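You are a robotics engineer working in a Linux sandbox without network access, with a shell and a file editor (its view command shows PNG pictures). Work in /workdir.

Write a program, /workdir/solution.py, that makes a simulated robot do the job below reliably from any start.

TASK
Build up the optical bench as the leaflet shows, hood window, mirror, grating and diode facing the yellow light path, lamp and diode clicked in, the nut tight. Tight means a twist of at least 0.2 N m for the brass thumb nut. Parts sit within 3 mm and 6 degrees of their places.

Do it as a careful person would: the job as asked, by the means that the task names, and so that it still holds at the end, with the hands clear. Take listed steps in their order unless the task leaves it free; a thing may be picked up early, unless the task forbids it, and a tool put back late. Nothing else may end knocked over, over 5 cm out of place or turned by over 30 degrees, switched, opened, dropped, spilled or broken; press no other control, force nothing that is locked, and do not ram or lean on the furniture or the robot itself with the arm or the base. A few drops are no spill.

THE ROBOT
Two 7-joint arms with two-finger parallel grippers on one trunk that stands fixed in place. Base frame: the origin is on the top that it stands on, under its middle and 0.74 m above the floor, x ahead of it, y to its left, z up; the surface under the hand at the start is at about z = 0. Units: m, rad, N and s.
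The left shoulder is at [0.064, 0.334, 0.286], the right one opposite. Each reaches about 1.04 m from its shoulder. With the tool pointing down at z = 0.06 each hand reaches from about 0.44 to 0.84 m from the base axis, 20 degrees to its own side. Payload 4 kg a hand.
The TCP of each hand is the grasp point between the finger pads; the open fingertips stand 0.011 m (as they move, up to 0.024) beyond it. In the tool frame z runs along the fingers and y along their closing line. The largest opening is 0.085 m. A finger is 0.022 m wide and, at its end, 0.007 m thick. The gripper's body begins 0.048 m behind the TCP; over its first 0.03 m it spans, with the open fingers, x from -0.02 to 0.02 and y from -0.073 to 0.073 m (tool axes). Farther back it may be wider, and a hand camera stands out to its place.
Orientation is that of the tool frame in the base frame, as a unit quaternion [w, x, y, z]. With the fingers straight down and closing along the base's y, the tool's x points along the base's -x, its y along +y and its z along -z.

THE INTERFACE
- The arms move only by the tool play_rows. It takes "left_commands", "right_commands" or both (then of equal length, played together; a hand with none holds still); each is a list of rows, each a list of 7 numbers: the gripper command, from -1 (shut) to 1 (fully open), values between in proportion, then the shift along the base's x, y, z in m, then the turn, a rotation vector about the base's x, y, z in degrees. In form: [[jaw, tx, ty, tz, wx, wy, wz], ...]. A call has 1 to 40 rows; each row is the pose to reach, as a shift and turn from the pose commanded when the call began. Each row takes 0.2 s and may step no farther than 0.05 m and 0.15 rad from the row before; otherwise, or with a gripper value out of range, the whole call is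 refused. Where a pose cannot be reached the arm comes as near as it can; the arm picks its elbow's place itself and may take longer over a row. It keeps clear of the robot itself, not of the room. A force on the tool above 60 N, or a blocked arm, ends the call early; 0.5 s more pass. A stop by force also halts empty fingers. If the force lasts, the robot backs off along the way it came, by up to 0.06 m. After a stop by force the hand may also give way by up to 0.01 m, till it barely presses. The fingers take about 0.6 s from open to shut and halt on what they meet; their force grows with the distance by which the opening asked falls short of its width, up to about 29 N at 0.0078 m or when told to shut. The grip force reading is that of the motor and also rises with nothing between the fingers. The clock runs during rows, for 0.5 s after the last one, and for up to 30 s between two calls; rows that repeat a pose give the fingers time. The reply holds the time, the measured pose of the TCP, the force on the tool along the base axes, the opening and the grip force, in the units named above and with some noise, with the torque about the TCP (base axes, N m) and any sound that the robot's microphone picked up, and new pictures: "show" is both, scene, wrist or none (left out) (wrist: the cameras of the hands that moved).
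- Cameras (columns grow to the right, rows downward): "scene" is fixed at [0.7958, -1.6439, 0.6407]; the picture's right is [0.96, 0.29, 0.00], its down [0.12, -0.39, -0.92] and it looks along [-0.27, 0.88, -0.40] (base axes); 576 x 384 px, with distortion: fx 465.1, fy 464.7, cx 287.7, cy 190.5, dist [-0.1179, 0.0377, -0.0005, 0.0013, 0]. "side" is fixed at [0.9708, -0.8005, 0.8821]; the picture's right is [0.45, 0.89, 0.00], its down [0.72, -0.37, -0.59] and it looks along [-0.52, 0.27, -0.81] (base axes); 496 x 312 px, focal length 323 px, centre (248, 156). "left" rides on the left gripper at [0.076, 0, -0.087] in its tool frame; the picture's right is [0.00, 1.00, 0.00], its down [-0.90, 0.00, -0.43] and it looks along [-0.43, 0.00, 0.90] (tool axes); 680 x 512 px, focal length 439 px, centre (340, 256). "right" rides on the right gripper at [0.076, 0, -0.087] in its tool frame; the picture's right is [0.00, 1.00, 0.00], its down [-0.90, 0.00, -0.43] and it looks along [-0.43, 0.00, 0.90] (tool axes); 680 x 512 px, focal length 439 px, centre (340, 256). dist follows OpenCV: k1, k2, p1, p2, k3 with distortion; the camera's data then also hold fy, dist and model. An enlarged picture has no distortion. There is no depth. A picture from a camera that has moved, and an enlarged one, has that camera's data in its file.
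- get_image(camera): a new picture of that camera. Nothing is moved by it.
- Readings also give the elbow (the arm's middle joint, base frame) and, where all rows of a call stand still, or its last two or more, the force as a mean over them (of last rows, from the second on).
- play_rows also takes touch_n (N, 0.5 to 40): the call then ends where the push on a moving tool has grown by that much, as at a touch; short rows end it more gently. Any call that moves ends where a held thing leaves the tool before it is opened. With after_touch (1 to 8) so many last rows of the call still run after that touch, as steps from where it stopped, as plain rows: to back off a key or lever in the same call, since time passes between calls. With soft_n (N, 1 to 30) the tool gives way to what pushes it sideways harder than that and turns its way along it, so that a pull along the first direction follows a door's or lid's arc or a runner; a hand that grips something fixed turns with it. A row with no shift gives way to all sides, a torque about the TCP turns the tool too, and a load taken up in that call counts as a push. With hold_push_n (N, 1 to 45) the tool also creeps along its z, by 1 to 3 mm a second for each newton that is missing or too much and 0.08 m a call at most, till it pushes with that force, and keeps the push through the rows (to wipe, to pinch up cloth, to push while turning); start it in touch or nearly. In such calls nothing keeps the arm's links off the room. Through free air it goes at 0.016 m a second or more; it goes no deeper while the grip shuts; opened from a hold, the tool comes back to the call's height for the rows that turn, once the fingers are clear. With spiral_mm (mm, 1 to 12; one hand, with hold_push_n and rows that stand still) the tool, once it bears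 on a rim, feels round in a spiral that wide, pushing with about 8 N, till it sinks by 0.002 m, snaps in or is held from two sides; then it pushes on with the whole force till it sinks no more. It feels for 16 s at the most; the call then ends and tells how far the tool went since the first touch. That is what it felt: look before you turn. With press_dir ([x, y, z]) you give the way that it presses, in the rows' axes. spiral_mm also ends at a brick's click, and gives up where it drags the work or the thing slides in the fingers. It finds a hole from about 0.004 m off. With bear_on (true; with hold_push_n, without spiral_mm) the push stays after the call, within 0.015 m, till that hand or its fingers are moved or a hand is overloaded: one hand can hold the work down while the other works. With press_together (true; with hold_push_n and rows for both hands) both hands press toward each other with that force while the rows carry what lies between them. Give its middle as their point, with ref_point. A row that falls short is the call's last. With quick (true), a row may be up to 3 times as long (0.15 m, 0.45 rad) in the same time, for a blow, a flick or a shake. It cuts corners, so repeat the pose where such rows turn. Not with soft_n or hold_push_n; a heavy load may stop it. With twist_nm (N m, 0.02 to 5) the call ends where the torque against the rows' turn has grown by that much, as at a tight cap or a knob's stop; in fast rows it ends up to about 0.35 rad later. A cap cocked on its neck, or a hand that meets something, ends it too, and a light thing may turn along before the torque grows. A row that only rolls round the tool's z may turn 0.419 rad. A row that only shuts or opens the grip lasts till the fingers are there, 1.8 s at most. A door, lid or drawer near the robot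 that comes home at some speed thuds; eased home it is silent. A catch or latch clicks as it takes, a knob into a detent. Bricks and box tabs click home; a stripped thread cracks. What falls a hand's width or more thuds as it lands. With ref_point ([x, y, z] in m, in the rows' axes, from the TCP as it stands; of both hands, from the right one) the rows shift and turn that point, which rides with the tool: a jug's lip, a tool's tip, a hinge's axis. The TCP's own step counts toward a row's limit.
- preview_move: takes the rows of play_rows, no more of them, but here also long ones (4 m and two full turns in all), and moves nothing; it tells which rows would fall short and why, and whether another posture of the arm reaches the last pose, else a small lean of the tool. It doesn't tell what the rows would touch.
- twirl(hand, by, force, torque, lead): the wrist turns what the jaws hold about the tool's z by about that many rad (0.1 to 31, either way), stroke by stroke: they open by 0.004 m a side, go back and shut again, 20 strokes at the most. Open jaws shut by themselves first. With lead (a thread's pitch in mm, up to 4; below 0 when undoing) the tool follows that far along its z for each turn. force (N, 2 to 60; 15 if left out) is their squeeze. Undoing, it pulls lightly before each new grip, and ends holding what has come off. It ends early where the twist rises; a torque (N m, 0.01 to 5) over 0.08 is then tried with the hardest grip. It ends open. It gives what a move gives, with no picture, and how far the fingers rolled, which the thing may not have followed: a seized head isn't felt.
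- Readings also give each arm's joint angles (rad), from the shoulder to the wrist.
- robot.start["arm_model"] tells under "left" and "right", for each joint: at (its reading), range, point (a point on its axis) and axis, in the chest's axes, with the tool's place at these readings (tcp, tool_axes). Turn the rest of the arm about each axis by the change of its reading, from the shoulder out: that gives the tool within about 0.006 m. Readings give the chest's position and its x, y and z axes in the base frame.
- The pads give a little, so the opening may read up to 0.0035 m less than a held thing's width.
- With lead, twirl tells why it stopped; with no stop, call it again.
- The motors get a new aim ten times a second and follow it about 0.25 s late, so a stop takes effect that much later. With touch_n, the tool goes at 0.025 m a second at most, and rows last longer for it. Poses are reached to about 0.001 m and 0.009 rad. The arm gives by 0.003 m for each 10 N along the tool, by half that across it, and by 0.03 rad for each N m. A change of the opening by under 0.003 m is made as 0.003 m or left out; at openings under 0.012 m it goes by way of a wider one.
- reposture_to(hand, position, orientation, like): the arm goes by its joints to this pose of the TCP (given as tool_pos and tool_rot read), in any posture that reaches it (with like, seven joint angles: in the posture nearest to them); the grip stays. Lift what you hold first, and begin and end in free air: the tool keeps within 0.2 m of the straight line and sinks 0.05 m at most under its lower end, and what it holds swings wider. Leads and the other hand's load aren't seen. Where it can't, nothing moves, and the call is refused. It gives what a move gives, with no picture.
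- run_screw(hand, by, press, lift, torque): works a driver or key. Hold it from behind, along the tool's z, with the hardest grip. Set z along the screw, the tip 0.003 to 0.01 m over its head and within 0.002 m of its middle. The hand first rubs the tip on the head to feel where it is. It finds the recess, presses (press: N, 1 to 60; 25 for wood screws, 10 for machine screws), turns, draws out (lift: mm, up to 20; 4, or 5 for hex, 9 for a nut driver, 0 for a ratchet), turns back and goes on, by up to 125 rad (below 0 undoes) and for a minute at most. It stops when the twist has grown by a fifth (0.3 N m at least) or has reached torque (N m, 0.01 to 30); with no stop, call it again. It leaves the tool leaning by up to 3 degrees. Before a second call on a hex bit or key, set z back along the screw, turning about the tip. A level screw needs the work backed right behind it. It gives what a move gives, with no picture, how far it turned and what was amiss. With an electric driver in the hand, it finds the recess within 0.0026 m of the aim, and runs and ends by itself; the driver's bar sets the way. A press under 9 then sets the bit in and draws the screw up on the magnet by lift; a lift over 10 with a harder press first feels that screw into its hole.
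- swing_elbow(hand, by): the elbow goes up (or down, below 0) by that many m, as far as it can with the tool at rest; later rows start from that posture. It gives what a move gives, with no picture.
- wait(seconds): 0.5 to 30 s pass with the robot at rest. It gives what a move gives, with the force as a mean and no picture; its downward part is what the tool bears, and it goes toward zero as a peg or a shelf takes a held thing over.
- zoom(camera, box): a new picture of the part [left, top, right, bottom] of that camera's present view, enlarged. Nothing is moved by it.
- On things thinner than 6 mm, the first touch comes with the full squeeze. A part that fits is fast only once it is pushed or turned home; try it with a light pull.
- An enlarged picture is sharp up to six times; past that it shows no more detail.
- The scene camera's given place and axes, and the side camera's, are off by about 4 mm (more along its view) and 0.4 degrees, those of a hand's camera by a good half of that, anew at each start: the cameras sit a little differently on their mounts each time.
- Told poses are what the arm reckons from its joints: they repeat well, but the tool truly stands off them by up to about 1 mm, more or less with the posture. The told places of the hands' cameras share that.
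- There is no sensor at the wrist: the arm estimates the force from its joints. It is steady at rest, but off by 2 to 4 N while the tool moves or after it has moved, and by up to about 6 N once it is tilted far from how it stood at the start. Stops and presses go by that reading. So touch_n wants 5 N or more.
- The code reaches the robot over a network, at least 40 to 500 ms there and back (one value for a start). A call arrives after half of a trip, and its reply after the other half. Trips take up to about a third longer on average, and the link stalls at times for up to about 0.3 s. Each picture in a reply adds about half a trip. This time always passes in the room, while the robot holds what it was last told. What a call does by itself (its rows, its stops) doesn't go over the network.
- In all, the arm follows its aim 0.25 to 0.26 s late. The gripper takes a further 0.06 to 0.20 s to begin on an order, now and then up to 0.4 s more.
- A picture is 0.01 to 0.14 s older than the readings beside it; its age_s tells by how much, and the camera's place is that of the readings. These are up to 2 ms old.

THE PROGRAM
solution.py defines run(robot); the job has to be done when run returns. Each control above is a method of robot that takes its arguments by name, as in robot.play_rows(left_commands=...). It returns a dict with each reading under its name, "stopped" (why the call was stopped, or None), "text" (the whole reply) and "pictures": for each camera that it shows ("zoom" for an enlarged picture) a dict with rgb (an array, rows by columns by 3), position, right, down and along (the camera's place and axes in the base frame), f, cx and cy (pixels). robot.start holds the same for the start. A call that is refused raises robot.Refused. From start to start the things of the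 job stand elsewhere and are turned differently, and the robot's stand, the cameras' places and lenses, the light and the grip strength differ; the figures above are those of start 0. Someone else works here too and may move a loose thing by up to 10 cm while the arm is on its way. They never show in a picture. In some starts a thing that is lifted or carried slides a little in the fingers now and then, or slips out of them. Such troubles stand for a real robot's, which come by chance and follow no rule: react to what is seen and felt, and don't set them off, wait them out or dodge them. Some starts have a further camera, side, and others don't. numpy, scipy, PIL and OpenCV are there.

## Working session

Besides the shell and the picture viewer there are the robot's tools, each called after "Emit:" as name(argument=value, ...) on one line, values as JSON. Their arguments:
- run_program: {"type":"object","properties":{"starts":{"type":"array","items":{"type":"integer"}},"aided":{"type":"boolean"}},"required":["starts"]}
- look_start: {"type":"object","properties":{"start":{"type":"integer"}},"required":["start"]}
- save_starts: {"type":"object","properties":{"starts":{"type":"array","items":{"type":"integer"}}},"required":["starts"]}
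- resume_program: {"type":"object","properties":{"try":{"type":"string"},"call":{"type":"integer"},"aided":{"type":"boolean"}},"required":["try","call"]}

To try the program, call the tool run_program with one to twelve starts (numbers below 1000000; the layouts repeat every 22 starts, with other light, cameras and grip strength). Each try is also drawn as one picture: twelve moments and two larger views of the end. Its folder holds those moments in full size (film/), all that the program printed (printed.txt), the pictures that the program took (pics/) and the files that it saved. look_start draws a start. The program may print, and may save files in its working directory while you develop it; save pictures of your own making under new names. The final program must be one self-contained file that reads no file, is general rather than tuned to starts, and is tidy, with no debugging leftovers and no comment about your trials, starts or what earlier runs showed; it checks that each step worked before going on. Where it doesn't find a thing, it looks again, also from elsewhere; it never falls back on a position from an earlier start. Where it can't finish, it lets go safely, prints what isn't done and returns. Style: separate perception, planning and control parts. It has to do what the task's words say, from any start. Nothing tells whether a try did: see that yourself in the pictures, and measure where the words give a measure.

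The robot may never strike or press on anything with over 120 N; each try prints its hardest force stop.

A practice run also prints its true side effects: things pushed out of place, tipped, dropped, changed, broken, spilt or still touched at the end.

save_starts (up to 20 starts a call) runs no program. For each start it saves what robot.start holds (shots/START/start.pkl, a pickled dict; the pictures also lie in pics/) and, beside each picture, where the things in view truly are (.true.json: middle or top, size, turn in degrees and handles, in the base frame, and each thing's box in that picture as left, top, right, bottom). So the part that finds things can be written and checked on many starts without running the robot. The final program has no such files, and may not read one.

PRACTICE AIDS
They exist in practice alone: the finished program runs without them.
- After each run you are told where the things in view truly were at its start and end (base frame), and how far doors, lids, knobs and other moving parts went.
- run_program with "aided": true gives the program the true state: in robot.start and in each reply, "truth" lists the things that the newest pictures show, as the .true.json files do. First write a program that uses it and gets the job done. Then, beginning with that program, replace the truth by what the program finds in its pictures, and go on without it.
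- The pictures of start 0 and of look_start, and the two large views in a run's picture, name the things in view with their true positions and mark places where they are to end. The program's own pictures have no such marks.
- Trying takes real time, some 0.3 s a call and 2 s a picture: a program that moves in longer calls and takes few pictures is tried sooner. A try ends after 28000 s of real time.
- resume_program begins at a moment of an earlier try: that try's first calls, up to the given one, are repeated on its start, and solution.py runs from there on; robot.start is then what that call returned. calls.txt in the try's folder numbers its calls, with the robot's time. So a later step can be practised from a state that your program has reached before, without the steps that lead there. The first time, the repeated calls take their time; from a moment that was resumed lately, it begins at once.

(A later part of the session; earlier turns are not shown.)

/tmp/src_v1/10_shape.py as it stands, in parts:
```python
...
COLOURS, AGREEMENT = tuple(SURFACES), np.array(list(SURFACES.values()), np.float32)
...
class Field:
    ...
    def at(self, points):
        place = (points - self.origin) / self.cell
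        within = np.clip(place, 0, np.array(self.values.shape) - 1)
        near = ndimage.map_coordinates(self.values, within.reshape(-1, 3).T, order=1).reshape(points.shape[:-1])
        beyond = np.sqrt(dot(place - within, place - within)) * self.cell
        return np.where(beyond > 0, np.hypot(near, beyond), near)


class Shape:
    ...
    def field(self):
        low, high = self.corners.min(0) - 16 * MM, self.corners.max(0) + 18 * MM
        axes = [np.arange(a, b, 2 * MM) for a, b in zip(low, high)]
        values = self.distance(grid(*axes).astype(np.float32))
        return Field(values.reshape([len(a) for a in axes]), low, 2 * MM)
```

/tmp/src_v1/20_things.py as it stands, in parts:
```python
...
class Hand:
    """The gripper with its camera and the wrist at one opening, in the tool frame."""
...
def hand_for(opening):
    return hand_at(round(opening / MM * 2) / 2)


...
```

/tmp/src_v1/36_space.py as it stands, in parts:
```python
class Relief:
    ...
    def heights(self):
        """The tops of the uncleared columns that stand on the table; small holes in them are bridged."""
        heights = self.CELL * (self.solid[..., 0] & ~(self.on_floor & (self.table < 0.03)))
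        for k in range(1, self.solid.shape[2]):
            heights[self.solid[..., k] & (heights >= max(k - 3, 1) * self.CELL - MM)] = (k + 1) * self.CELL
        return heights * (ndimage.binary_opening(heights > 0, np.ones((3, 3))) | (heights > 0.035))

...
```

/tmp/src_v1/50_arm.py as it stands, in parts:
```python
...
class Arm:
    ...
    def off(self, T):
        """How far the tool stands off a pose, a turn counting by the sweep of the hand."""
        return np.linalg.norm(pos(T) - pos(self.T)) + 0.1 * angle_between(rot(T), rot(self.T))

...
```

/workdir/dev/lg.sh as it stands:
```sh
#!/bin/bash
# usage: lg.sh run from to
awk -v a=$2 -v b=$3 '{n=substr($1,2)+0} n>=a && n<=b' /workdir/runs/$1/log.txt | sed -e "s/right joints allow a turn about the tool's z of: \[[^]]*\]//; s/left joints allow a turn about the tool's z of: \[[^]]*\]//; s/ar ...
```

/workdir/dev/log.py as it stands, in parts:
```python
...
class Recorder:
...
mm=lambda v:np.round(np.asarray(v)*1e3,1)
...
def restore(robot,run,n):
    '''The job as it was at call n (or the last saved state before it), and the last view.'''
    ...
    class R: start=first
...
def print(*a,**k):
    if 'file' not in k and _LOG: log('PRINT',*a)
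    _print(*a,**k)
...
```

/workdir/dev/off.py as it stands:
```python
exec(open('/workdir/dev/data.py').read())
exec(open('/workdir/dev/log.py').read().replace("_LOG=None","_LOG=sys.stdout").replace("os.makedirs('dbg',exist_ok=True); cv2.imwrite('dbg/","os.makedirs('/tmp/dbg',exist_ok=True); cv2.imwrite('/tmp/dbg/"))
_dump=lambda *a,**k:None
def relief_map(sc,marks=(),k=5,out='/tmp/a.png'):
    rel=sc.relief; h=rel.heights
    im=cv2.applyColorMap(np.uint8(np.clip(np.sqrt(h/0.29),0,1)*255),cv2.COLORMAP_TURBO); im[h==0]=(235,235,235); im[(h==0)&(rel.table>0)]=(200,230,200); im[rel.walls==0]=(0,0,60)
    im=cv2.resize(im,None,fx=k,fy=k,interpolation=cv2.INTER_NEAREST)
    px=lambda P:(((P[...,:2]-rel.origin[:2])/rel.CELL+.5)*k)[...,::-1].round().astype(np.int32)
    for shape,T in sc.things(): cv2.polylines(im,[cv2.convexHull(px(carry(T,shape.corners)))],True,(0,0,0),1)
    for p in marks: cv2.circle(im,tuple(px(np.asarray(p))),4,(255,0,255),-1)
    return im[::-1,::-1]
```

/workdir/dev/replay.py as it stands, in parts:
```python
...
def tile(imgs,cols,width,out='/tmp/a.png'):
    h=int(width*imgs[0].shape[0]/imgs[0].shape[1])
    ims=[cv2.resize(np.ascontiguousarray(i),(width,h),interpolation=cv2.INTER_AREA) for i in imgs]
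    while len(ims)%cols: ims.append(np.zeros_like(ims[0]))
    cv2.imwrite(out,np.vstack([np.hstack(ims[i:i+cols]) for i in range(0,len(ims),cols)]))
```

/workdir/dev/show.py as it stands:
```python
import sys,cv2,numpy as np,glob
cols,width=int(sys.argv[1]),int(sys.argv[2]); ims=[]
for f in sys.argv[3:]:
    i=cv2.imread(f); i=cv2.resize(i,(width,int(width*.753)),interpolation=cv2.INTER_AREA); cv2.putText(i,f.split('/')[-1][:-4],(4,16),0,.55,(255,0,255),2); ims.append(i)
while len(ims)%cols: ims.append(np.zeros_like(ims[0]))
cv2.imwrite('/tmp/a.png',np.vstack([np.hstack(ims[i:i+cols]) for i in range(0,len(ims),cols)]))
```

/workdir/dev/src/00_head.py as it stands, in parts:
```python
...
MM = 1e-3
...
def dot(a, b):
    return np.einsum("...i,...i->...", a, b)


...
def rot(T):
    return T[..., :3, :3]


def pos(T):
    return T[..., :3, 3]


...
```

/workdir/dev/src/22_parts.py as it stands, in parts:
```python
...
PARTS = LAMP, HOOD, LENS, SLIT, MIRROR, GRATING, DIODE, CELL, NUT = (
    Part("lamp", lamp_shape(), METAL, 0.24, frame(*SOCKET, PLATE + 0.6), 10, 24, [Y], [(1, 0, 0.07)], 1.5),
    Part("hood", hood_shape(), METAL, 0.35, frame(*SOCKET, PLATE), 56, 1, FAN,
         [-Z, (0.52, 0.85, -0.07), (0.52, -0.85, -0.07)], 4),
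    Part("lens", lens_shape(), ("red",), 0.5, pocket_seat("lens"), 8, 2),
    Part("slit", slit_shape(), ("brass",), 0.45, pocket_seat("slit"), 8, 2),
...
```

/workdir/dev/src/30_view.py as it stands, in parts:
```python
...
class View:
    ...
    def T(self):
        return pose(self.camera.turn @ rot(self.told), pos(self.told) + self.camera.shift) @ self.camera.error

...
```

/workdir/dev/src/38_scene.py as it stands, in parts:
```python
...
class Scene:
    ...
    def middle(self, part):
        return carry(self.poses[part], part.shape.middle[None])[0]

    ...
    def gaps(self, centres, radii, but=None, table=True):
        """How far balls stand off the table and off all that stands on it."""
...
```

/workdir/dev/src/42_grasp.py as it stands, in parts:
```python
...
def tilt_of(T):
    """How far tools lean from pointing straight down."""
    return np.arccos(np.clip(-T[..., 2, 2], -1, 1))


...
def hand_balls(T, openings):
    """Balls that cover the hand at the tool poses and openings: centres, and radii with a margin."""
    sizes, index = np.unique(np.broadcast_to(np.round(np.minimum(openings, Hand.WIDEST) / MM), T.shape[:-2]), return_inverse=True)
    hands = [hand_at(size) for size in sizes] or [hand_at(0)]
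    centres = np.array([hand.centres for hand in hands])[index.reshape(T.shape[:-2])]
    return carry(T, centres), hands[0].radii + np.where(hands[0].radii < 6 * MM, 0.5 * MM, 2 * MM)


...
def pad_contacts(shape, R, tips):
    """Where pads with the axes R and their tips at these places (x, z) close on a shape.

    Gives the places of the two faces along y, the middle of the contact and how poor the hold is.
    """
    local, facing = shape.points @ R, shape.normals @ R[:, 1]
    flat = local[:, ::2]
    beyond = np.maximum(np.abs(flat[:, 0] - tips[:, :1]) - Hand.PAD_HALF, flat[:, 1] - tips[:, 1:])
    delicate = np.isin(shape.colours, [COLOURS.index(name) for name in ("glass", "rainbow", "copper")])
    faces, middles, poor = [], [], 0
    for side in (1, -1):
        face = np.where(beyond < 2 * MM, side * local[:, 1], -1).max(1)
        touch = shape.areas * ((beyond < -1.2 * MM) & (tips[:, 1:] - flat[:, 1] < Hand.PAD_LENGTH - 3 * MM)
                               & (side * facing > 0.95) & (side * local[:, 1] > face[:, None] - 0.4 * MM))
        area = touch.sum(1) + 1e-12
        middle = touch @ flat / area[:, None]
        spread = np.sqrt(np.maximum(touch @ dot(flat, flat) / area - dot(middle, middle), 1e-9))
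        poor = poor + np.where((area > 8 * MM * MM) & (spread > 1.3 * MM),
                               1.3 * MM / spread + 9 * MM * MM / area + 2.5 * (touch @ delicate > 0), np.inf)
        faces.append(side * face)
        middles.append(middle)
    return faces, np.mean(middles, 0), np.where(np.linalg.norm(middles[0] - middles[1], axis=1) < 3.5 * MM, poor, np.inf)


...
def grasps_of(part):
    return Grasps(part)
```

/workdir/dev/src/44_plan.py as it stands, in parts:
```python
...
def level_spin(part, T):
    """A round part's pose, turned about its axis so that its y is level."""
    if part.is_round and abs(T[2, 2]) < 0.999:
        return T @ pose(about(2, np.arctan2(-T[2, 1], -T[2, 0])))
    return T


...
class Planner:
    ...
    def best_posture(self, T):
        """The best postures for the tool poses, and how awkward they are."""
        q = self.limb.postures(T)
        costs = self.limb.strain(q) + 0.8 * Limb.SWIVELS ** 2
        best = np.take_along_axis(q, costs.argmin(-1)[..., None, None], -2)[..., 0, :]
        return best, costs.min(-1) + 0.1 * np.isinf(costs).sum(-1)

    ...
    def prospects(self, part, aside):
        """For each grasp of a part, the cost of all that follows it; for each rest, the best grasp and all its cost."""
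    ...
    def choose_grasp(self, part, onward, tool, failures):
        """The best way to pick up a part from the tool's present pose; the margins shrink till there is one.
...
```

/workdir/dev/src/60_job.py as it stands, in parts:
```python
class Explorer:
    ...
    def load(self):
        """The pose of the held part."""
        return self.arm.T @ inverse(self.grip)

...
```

View /tmp/a.png

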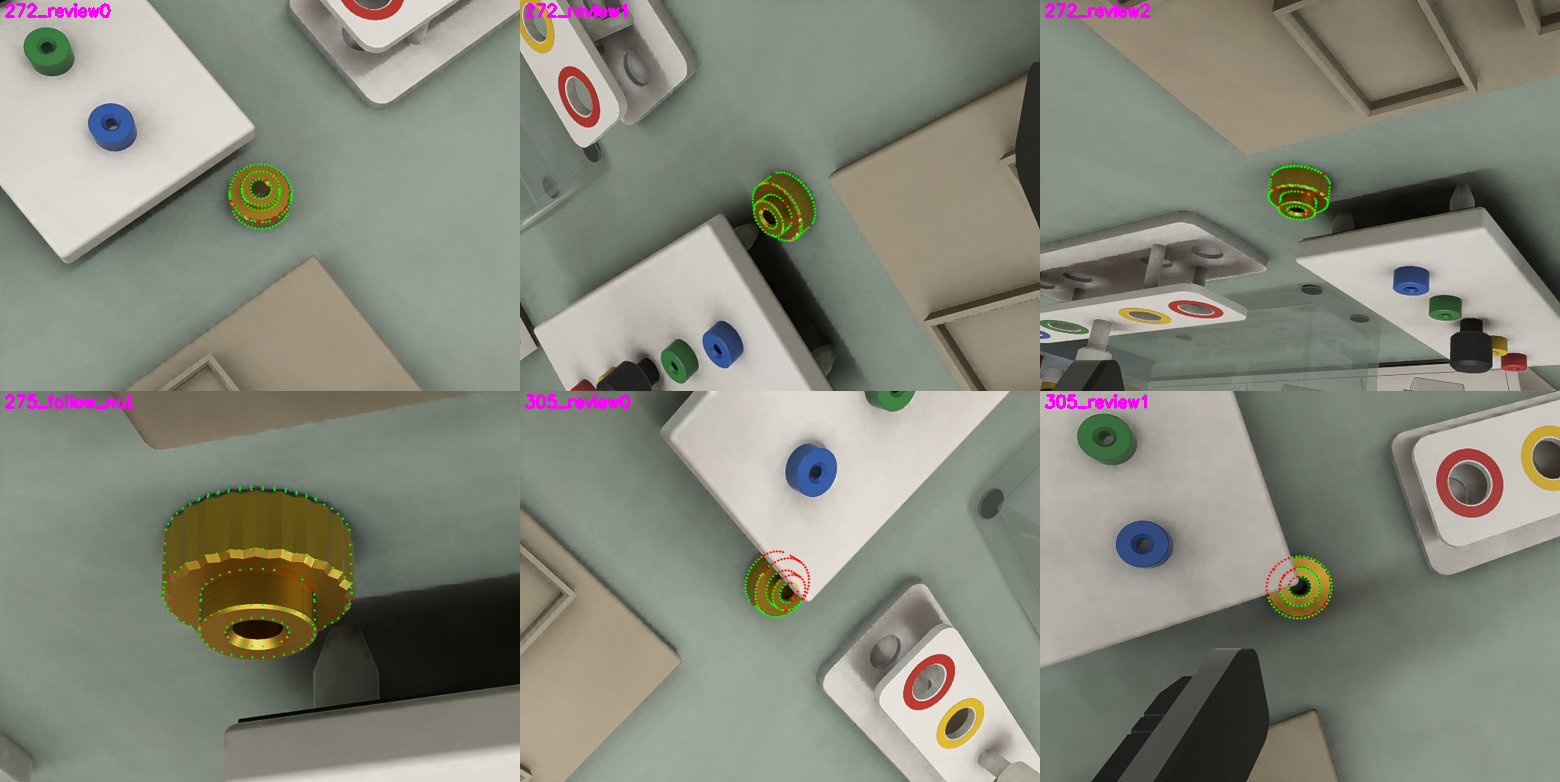

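```bash
cd /workdir; python3 - <<'E'
import json,glob,collections
H=collections.defaultdict(list)
for s in range(22):
    th={}
    for g in glob.glob(f'/workdir/shots/{s}/pics/*.true.json'):
        for t in json.load(open(g))['things']: th[t['name']]=t
    for n,t in th.items(): H[n].append((t['size'],t['foot_top_z'][1]))
for n,v in H.items(): print(n,len(v),v[0][0],max(x[1] for x in v))
E
python3 dev/show.py 2 800 shots/3/pics/*scene.png shots/15/pics/*scene.png shots/2/pics/*scene.png shots/9/pics/*scene.png
```

```text
optical bench 22 [0.23, 0.136, 0.062] 0.062
red lens holder 22 [0.014, 0.03, 0.04] 0.048
brass slit plate 22 [0.006, 0.032, 0.04] 0.048
blue mirror holder 22 [0.015, 0.034, 0.04] 0.048
green grating holder 22 [0.019, 0.034, 0.04] 0.048
flow cell 22 [0.03, 0.053, 0.034] 0.046
lamp hood 22 [0.052, 0.046, 0.066] 0.074
diode board 22 [0.014, 0.03, 0.044] 0.027
deuterium lamp 22 [0.026, 0.026, 0.056] 0.04
brass thumb nut 22 [0.026, 0.026, 0.015] 0.032
scrap tray 20 [0.09, 0.12, 0.022] 0.022
pump leaflet 20 [0.42, 0.193, 0.265] 0.265
lamp caddy 18 [0.17, 0.13, 0.018] 0.018
steel head block 11 [0.1, 0.034, 0.03] 0.038
wash housing 12 [0.07, 0.034, 0.014] 0.022
clamp bar 5 [0.07, 0.022, 0.009] 0.017
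optics leaflet 17 [0.42, 0.193, 0.265] 0.265
mirror caddy 10 [0.17, 0.13, 0.017] 0.017
manifold lid 3 [0.204, 0.088, 0.056] 0.056
manifold tank 2 [0.246, 0.084, 0.111] 0.111
tube rack 2 [0.183, 0.067, 0.076] 0.076
manifold leaflet 2 [0.42, 0.193, 0.265] 0.265
worn seal 1 [0.018, 0.017, 0.009] 0.017
dark parts board 1 [0.17, 0.2, 0.013] 0.013
```

View /tmp/a.png

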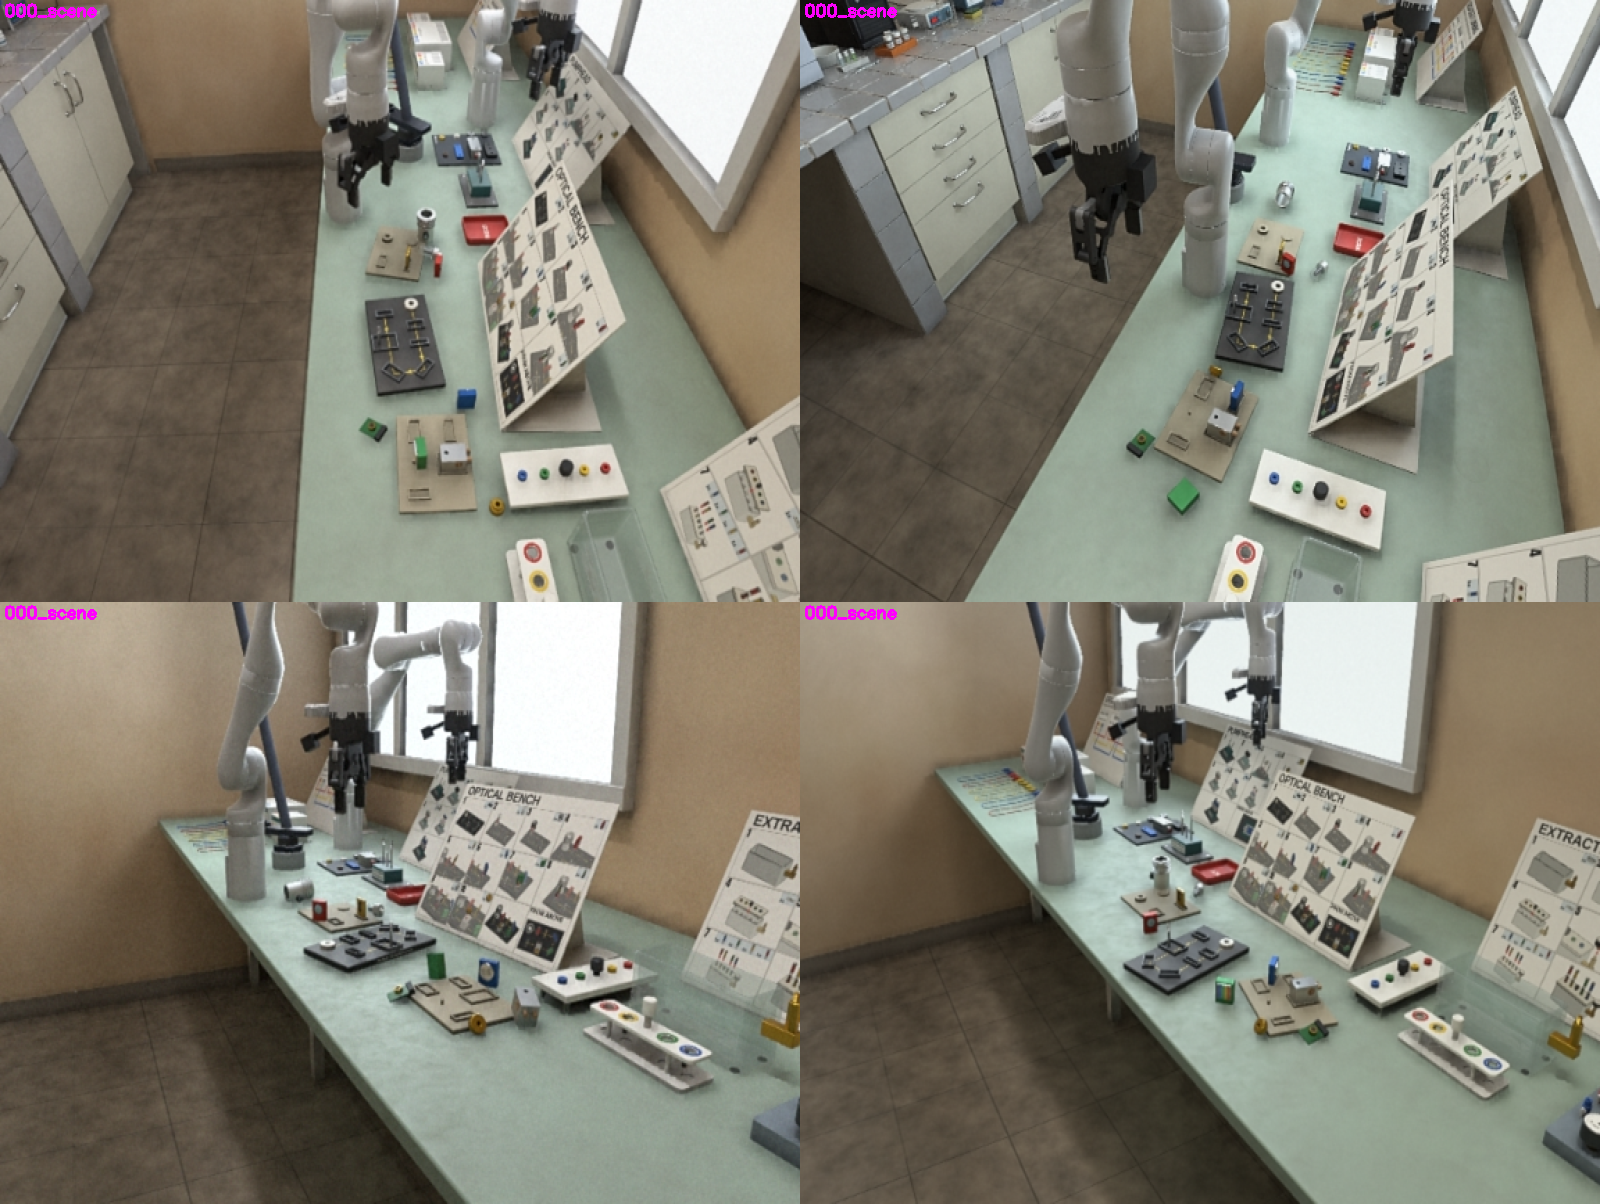

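```bash
cd /workdir; cat > /tmp/t2.py <<'E'
exec(open('/workdir/dev/off.py').read())
job,view=restore(None,'016_start25',275)
sc=job.scene; rel=sc.relief; c=sc.middle(NUT); print(c)
i,j=((c[:2]-rel.origin[:2])/rel.CELL+.5).astype(int)
np.set_printoptions(linewidth=250)
print((rel.heights[i-8:i+22,j-20:j+20][::-1,::-1]/rel.CELL).round().astype(int)[::2,::2])
for di,dj in ((3,0),(4,3),(6,3),(8,0),(3,-8),(6,-10),(10,5)):
    print(di,dj,''.join('#' if s else '.' for s in rel.solid[i+di,j+dj]))
im=relief_map(sc,[c],k=8); H=im.shape[0]
cv2.imwrite('/tmp/a.png',im[:900,400:])
E
OMP_NUM_THREADS=1 python3 /tmp/t2.py | grep -v PRINT | tail -32
```

```text
 [36 36 36 36  7  5  0  0  0  0 36 36 36 36 36 36  0  0  0  0]
 [36 36 36 36 10  7  5  1  0  0  0 36 36 36 36  6  0  0  0  0]
 [36 36 36 36  9  8  5  5  0  0  0  0 36 36  7  0  0  0  0  0]
 [36 36 36 11 11 36  8  7  5  0  0  0  0  0  0  0  0  0  0  0]
 [ 0 36 12 36 12  9 13  8  8  5  0  0  0  0  0  0  0  0  0  0]
 [ 0 36 36 36 10 36 36 13 10  0  0  0  0  0  0  0  0  0  0  0]
 [36  0  5 10 12 36 35 15  0  0  0  0  0  0  0  0  0  0  0  0]
 [15  0  0  0 36 36  7  0  0  0  0  0  0  0  0  0  0  0  0  0]
 [36 36  0  0  0 10  0  0  0  0  0  0  0  0  0  0  0  0  0  0]
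 [36 36 18  0  0  0  0  0  0  0  0  0  0  0  0  0  0  0  0  0]]
[[36  0  0  0  0  5  0 36  0  0  0 36  0  0 36 36 36 36 36 36]
 [36 36  2  0  0  0  0  0  0  0 36  0  0 36 36 36 36 36 36 36]
 [36 36 36  3  0  0  0  0  1  1  0  0 36 36 36 36 36 36 36  1]
 [36 36 36  5  0  0  0  0 36 36  1  6 36 36 36 36 36 36  2  0]
 [36 36 36 36  5  1  0  0  0  0 36 36 36 36 36 36 36  3  0  0]
 [36 36 36 36  7  5  0  0  0  0 36 36 36 36 36 36  0  0  0  0]
 [36 36 36 36 10  7  5  1  0  0  0 36 36 36 36  6  0  0  0  0]
 [36 36 36 36  9  8  5  5  0  0  0  0 36 36  7  0  0  0  0  0]
 [36 36 36 11 11 36  8  7  5  0  0  0  0  0  0  0  0  0  0  0]
 [ 0 36 12 36 12  9 13  8  8  5  0  0  0  0  0  0  0  0  0  0]
 [ 0 36 36 36 10 36 36 13 10  0  0  0  0  0  0  0  0  0  0  0]
 [36  0  5 10 12 36 35 15  0  0  0  0  0  0  0  0  0  0  0  0]
 [15  0  0  0 36 36  7  0  0  0  0  0  0  0  0  0  0  0  0  0]
 [36 36  0  0  0 10  0  0  0  0  0  0  0  0  0  0  0  0  0  0]
 [36 36 18  0  0  0  0  0  0  0  0  0  0  0  0  0  0  0  0  0]]
3 0 ..##...........#####################
4 3 ######.............#################
6 3 ####.............###################
8 0 ...........#########################
3 -8 ....................################
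6 -10 ..................##################
10 5 ..........####.#####################
```

View /tmp/a.png

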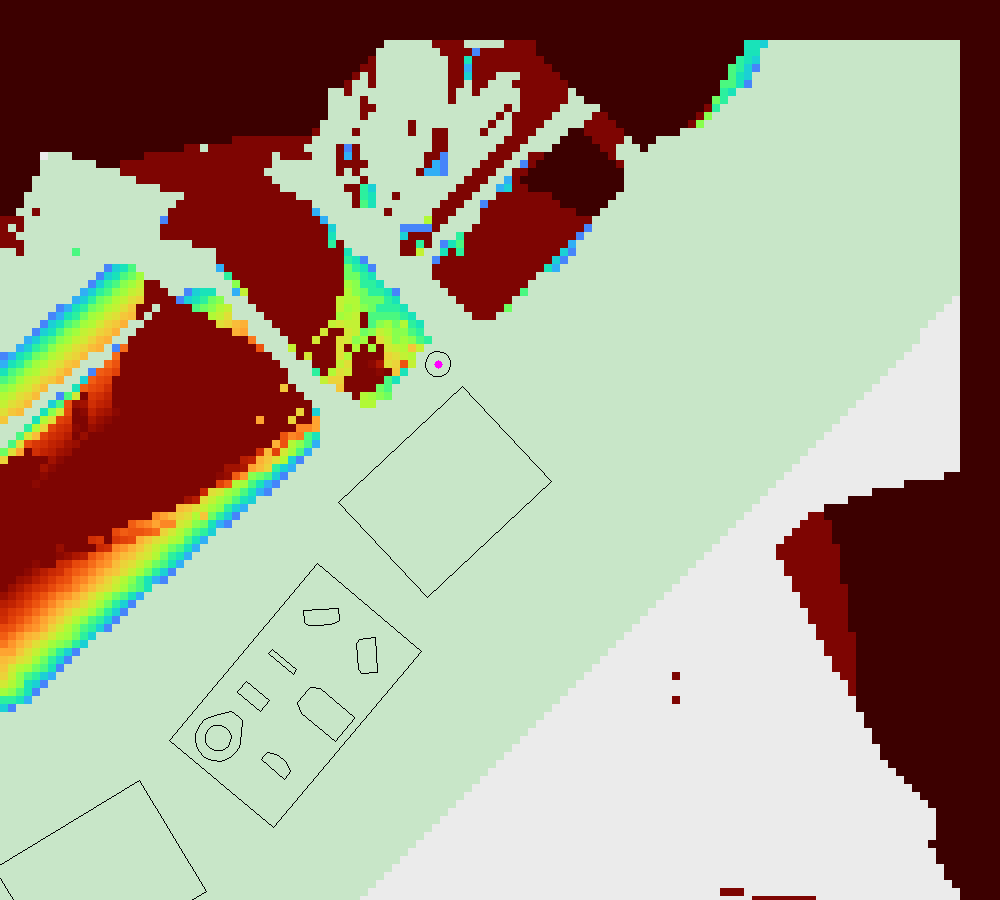

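```bash
cd /workdir; cp -r dev/src dev/src_016; python3 - <<'E'
import re
p='dev/src/42_grasp.py'; s=open(p).read()
old=s[s.index("    local, facing = shape.points @ R, shape.normals @ R[:, 1]"):s.index("        faces.append(side * face)")]
new='''    local, normals = shape.points @ R, shape.normals @ R
    flat = local[:, ::2]
    beyond = np.maximum(np.abs(flat[:, 0] - tips[:, :1]) - Hand.PAD_HALF, flat[:, 1] - tips[:, 1:])
    delicate = np.isin(shape.colours, [COLOURS.index(name) for name in ("glass", "rainbow", "copper")])
    faces, middles, poor = [], [], 0
    for side in (1, -1):
        face = np.where(beyond < 2 * MM, side * local[:, 1], -1).max(1)
        touch = shape.areas * ((beyond < -1.2 * MM) & (tips[:, 1:] - flat[:, 1] < Hand.PAD_LENGTH - 3 * MM)
                               & (side * normals[:, 1] > 0.95) & (side * local[:, 1] > face[:, None] - 0.4 * MM))
        area = touch.sum(1) + 1e-12
        middle, slope = touch @ flat / area[:, None], np.linalg.norm(touch @ normals[:, ::2], axis=1) / area
        spread = np.sqrt(np.maximum(touch @ dot(flat, flat) / area - dot(middle, middle), 1e-9))
        poor = poor + np.where((area > 8 * MM * MM) & (spread > 1.3 * MM) & (slope < 0.08),
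                               1.3 * MM / spread + 9 * MM * MM / area + 8 * slope + 2.5 * (touch @ delicate > 0), np.inf)
'''
s=s.replace(old,new); open(p,'w').write(s)
E
cat > /tmp/t3.py <<'E'
exec(open('/workdir/dev/off.py').read())
job,view=restore(None,'016_start25',278)
sc=job.scene
for part in PARTS:
    t=time.time(); g=grasps_of(part); print(part.name,len(g.T),np.unique((g.width*1e3).round()),'bare',g.bare.min(1),'cost %.2f'%g.cost.min(),'%.1fs'%(time.time()-t))
on,tot=job.planner.prospects(NUT,False)
pick=job.planner.choose_grasp(NUT,on,job.arm.T,[])
g=grasps_of(NUT)
for k in range(len(NUT.rests)):
    ok=np.isfinite(g.bare[k]); T=NUT.rests[k]@g.T[ok]
    print(k,np.unique(np.column_stack([np.degrees(tilt_of(T)).round(),(g.width[ok]*1e3).round()]),axis=0).tolist())
E
OMP_NUM_THREADS=1 python3 /tmp/t3.py | grep -v PRINT
```

```text
lamp 2312 [22. 23. 26.] bare [0.] cost 1.15 0.5s
hood 4652 [40. 45. 46. 49.] bare [0.   0.01 0.01] cost 0.65 0.9s
lens 11325 [14. 30. 40.] bare [0. 0. 0. 0. 0.] cost 0.30 1.1s
slit 10276 [ 6. 32. 40.] bare [0.   0.08 0.08 0.   0.  ] cost 0.34 0.9s
mirror 8847 [12. 15. 34. 40.] bare [0. 0. 0. 0. 0.] cost 0.31 0.8s
grating 10011 [16. 19. 34. 40.] bare [0. 0. 0. 0. 0.] cost 0.30 0.8s
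diode 5334 [ 2. 10. 14. 30.] bare [0. 0. 0. 0.] cost 0.40 12.2s
cell 9385 [30. 34. 44. 53.] bare [0. 0. 0. 0.] cost 0.27 0.8s
nut 2614 [15. 25.] bare [0. 0.] cost 0.46 0.5s
[278] grasp nut w25 sp5 cost 20.7 tilt 53/128 2.4s
0 [[0.0, 25.0], [8.0, 25.0], [15.0, 25.0], [22.0, 25.0], [23.0, 25.0], [30.0, 25.0], [38.0, 25.0], [45.0, 25.0], [52.0, 25.0], [60.0, 25.0]]
1 [[0.0, 15.0], [0.0, 25.0], [8.0, 25.0], [15.0, 25.0], [22.0, 25.0], [23.0, 25.0], [30.0, 25.0], [37.0, 25.0], [38.0, 25.0], [45.0, 25.0], [52.0, 25.0], [53.0, 25.0], [60.0, 25.0]]
```

```bash
cd /workdir; cat > /tmp/t3.py <<'E'
exec(open('/workdir/dev/off.py').read())
job,view=restore(None,'016_start25',278)
sc=job.scene; pl=job.planner
on,tot=pl.prospects(NUT,False)
pick=pl.choose_grasp(NUT,on,job.arm.T,[])
g=grasps_of(NUT); lying=level_spin(NUT,sc.poses[NUT])
print('pick tip in nut frame',mm(pos(pick.grip)+hand_for(pick.width).tip*rot(pick.grip)[:,2]),rot(pick.grip).round(2).tolist())
T=((lying@NUT.twins)[:,None]@g.T).reshape(-1,4,4); W=np.tile(g.width,24); O=np.tile(on,24)
tl=np.degrees(tilt_of(T)).round()
def rep(tag):
  for t in np.unique(tl[tl<70]):
    k=np.flatnonzero((tl==t)&(np.abs(T[:,2,1])<.1)&(W>.02))
    if not len(k): continue
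    r=pl.best_posture(T[k])[1]; k2=k[np.isfinite(r)]
    if not len(k2): print(t,'unreachable'); continue
    c,rad=hand_balls(T[k2],W[k2]+.0055)
    G=sc.gaps(c,rad,NUT); b=G.min(1).argmax(); w=G[b].argmin()
    print(tag,t,len(k),len(k2),'best gap',mm(G[b].min()),'ball',mm(c[b,w]),mm(rad[w]),'relief',mm(sc.relief.field.at(c[b,w][None])-rad[w]),'onward',O[k2[b]].round(1))
rep('now')
vars(sc.relief)['heights']=np.minimum(sc.relief.heights,.12); vars(sc.relief).pop('field'); rep('cap')
pick=pl.choose_grasp(NUT,on,job.arm.T,[])
E
OMP_NUM_THREADS=1 python3 /tmp/t3.py | grep -v PRINT
```

```text
[278] grasp nut w25 sp5 cost 20.7 tilt 53/128 2.4s
pick tip in nut frame [ 4.8 -0.   6.5] [[0.61, 0.0, 0.79], [0.0, 1.0, 0.0], [-0.79, 0.0, 0.61]]
0.0 unreachable
7.0 unreachable
8.0 unreachable
now 15.0 1920 68 best gap -11.1 ball [ 763.5 -627.1   95.9] 10.5 relief [-11.1] onward inf
now 22.0 960 80 best gap -36.5 ball [ 750.4 -617.7  216.1] 42.0 relief [-36.5] onward inf
now 23.0 960 400 best gap -3.0 ball [ 776.1 -667.3   49.7] 10.0 relief [-3.] onward inf
now 30.0 2112 666 best gap -1.9 ball [ 787.2 -711.7   -0.6] 1.3 relief [37.8] onward 8.0
now 37.0 1056 176 best gap -37.8 ball [ 720.8 -557.   184.5] 42.0 relief [-37.8] onward inf
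now 38.0 1056 528 best gap -1.9 ball [ 784.4 -664.8   13.7] 1.3 relief [-1.9] onward 8.0
now 45.0 2160 720 best gap -3.6 ball [ 781.7 -665.4   16.7] 5.5 relief [-3.6] onward inf
now 52.0 1344 224 best gap -47.1 ball [ 722.1 -559.7  116. ] 42.0 relief [-47.1] onward inf
now 53.0 1344 672 best gap -1.9 ball [ 784.4 -664.8   17.4] 1.3 relief [-1.9] onward 7.6
now 60.0 2640 880 best gap -3.4 ball [ 672.  -710.6   35.4] 24.0 relief [80.8] onward inf
now 67.0 1512 252 best gap -47.6 ball [ 705.2 -525.1   92.1] 42.0 relief [-47.6] onward inf
now 68.0 1512 644 best gap -15.6 ball [ 670.3 -711.    19.6] 24.0 relief [82.3] onward inf
0.0 unreachable
7.0 unreachable
8.0 unreachable
cap 15.0 1920 68 best gap -11.1 ball [ 763.5 -627.1   95.9] 10.5 relief [-11.1] onward inf
cap 22.0 960 80 best gap -25.1 ball [ 765.2 -648.2  134.3] 43.0 relief [-25.1] onward inf
cap 23.0 960 400 best gap -3.0 ball [ 776.1 -667.3   49.7] 10.0 relief [-3.] onward inf
cap 30.0 2112 666 best gap -1.9 ball [ 787.2 -711.7   -0.6] 1.3 relief [37.8] onward 8.0
cap 37.0 1056 176 best gap -36.0 ball [ 751.6 -620.4  121.4] 43.0 relief [-36.] onward inf
cap 38.0 1056 528 best gap -1.9 ball [ 784.4 -664.8   13.7] 1.3 relief [-1.9] onward 8.0
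cap 45.0 2160 720 best gap -3.6 ball [ 781.7 -665.4   16.7] 5.5 relief [-3.6] onward inf
cap 52.0 1344 224 best gap -34.7 ball [ 742.1 -600.8   93.5] 43.0 relief [-34.7] onward inf
cap 53.0 1344 672 best gap -1.9 ball [ 784.4 -664.8   17.4] 1.3 relief [-1.9] onward 7.6
cap 60.0 2640 880 best gap -3.4 ball [ 672.  -710.6   35.4] 24.0 relief [80.8] onward inf
cap 67.0 1512 252 best gap -47.6 ball [ 705.2 -525.1   92.1] 42.0 relief [-47.6] onward inf
cap 68.0 1512 644 best gap -15.6 ball [ 670.3 -711.    19.6] 24.0 relief [82.3] onward inf
[278] grasp nut w25 sp5 cost 20.7 tilt 53/128 2.3s
```

```bash
cd /workdir; for p in lamp hood lens slit mirror grating diode cell nut; do echo -n "$p follow: "; grep -h " follow $p" runs/01[2-6]_start*/log.txt | sed 's/.* m\(-\?[0-9.]*\) .*/\1/' | sort -n | head -12 | tr '\n' ' '; echo -n " | held: ";  grep -h " held $p" runs/01[2-6]_start*/log.txt | sed 's/.* m\(-\?[0-9.]*\) .*/\1/' | sort -n | head -6 | tr '\n' ' '; echo; done; grep -h "nut.*misfit" runs/01[2-6]_start*/log.txt | cut -c1-140; dev/lg.sh 016_start22 255 293 220 | grep -i "text\|bench"
```

```text
lamp follow: -0.25 0.67 0.69 0.69 0.69 0.71 0.72 0.73 0.75 0.76 0.76 0.76  | held: 0.68 0.72 0.72 0.72 0.74 0.74 
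hood follow: 0.66 0.74 0.78 0.81 0.83 0.88 0.89 0.89 0.90 0.91 0.91 0.92  | held: 0.41 0.42 0.43 0.48 0.48 0.51 
lens follow: 0.88 0.91 0.92 1.00 1.06 1.07 1.14 1.33 1.35 1.36 1.42 1.44  | held: 1.37 1.38 1.39 1.42 1.42 1.43 
slit follow: 0.43 0.68 0.79 0.84 0.94 0.97 0.98 1.00 1.04 1.04 1.06 1.13  | held: 1.28 1.33 1.34 1.34 1.35 1.39 
mirror follow: 0.77 0.90 0.95 0.96 0.98 0.99 1.00 1.02 1.03 1.03 1.06 1.06  | held: 0.79 0.84 0.95 0.98 0.99 0.99 
grating follow: 0.85 0.98 1.06 1.07 1.07 1.13 1.14 1.15 1.15 1.16 1.17 1.19  | held: 1.15 1.16 1.17 1.17 1.21 1.21 
diode follow: 0.40 0.54 0.65 0.73 0.77 0.77 0.92 0.94 0.94 0.98 1.00 1.01  | held: 0.56 0.57 0.62 0.65 0.66 0.67 
cell follow: -0.10 0.64 0.88 0.95 0.95 0.97 0.97 1.01 1.01 1.03 1.06 1.08  | held: 0.72 0.82 0.83 0.85 0.87 0.89 
nut follow: -0.51 0.25 0.30 0.33 0.46 0.46 0.51 0.54 0.55 0.55 0.84 1.01  | held: 0.94 0.94 0.96 1.04 1.14 1.14 
[69]  follow nut True m1.42 [ 0.3 -1.4 -1.8] 1.6deg low 48.4 misfit 0.3 1.7
[264]  follow nut True m1.35 [0.  0.3 0. ] 1.5deg low 53.0 misfit [ 0.3 -0.4  4.5] 1.7
[266]  follow nut True m1.40 [-0.1  0.1  0. ] 1.8deg low 53.1 misfit [ 0.3 -0.5  4.6] 1.4
[286]  review nut m1.34 [ 0.6 -0.  -5. ] 0.7deg misfit [-0.  -0.  -0.5] 1.2
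[384]  follow nut True m1.46 [0.4 0.4 0. ] 1.9deg low 55.4 misfit [-0.1  0.5  5.8] 1.9
[386]  follow nut True m1.36 [-0.3 -0.3  0. ] 2.3deg low 55.0 misfit [-0.1  0.1  5.8] 2.7
[403]  review nut m1.43 [ 0.1 -0.3 -6. ] 1.5deg misfit [ 0.2 -0.1 -0.2] 2.1
[495]  follow nut True m1.37 [ 0.1  0.2 -0.1] 0.4deg low 55.2 misfit [ 0.7 -0.1  6.4] 0.5
[497]  follow nut True m1.42 [-0.2 -0.2  0. ] 1.5deg low 55.0 misfit [ 0.4 -0.1  6.4] 2.1
[514]  review nut m0.77 [-2.3 -1.7 -3.8] 28.7deg misfit [-2.2  1.2  2.6] 27.9
[518]  follow nut True m1.55 [0.8 0.9 0. ] 18.2deg low 50.2 misfit [-1.   0.9  2.6] 10.8
[631]  follow nut True m1.61 [-0.6  0.1  0. ] 2.2deg low 48.0 misfit [ -0.4 -18.3  -0.8] 0.5
[322]  follow nut True m1.01 [0.5 1.  0.5] 1.1deg low 54.5 misfit [0.2 0.  5.6] 1.1
[325]  follow nut True m1.38 [ 0.  -0.2  0. ] 1.5deg low 54.4 misfit [ 0.1 -0.2  5.6] 1.5
[342]  review nut m1.42 [-0.1  0.2 -6.2] 0.8deg misfit [ 0.2  0.  -0.6] 0.7
[342]  follow nut True m1.44 [0.2 0.5 0. ] 2.2deg low 53.0 misfit [-0.3  0.8  4.9] 2.1
[344]  follow nut True m1.39 [-0.  -0.3  0. ] 3.3deg low 53.1 misfit [-0.1  0.6  4.9] 1.4
[361]  review nut m1.39 [-0.  -0.5 -5.1] 0.7deg misfit [ 0.1  0.2 -0.2] 2.0
[378]  follow nut True m1.43 [-0.2 -0.   0. ] 1.1deg low 55.9 misfit [0.1 0.4 7.7] 0.9
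[380]  follow nut True m1.44 [ 0.4  0.6 -0.1] 1.5deg low 55.8 misfit [0.7 0.8 7.6] 0.7
[396]  review nut m1.46 [-0.1 -1.1 -8.1] 1.0deg misfit [ 0.1 -0.1 -0.5] 1.4
[520]  follow nut True m1.31 [-0.6 -0.2 -0. ] 2.2deg low 55.5 misfit [ 0.2 -0.7  7.4] 2.0
[523]  follow nut True m1.39 [ 1.   1.2 -0. ] 0.8deg low 55.6 misfit [-0.1  0.8  7.4] 2.2
[541]  review nut m0.83 [-0.8 -0.6 -2.9] 179.2deg misfit [-0.2 -0.2  4.4] 178.4
[547]  review nut m1.39 [ 0.3  0.1 -4.6] 178.5deg misfit [-0.1  0.  -0.2] 0.9
[550]  follow nut True m1.37 [-0.   0.3  0. ] 1.8deg low 47.5 misfit [-0.3  0.2 -0.2] 2.7
[255]  bench True s0.70 [ 0.5 -0.   0.2] -0.00deg z-0.2
[257]  bench True s0.77 [ 0.2 -0.1 -0.2] 0.01deg z-0.4
[259]  bench True s0.75 [-0.   0.1  0. ] -0.02deg z-0.4
[264]  bench True s0.76 [-0.2 -0.1  0.1] -0.02deg z-0.3
[266]  bench True s0.74 [ 0.1 -0.3  0. ] 0.03deg z-0.3
[270]   TEXT fingers rolled: 17.279 | strokes: 6
[271]   TEXT fingers rolled: 15.533 | strokes: 6
[272]   TEXT fingers rolled: 9.547 | strokes: 9
[273]   TEXT fingers rolled: 8.116 | strokes: 11
[274]   TEXT fingers rolled: 3.822 | strokes: 7 | stopped: it turns too hard, or the strokes slip, at about 0.42 N m
[275]   TEXT fingers rolled: 0.593 | strokes: 1
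[276]   TEXT fingers rolled: 0.593 | strokes: 1
[277]   TEXT fingers rolled: 0.314 | strokes: 2 | stopped: the twist at the wrist rose to the torque asked for
[286]  bench True s0.75 [-1.5  0.5  0.2] 0.15deg z-0.0
[292]  bench True s0.70 [ 0.2  0.2 -0.4] -0.01deg z-0.4
[293] PRINT The bench is built up.
```

```bash
cd /workdir; tail -5 runs/016_start24/printed.txt | cut -c1-300; ls runs/016_start24/film; python3 dev/show.py 2 800 $(ls runs/016_start24/film/* | tail -2) $(ls runs/016_start29/film/* | tail -2)
```

```text
Trying again: the nut is not where it was.
Trying again: a move fell short: stopped (right hand): the held thing left the tool; the commanded pose is now the measured one.
Trying again: the nut is nowhere to be seen.
Not done: nut
sim 1964s real 2985s cpu 292s 383MB
00_0s.png
01_51s.png
02_118s.png
03_202s.png
04_292s.png
05_449s.png
06_618s.png
07_918s.png
08_1077s.png
09_1337s.png
10_1645s.png
11_1964s.png
```

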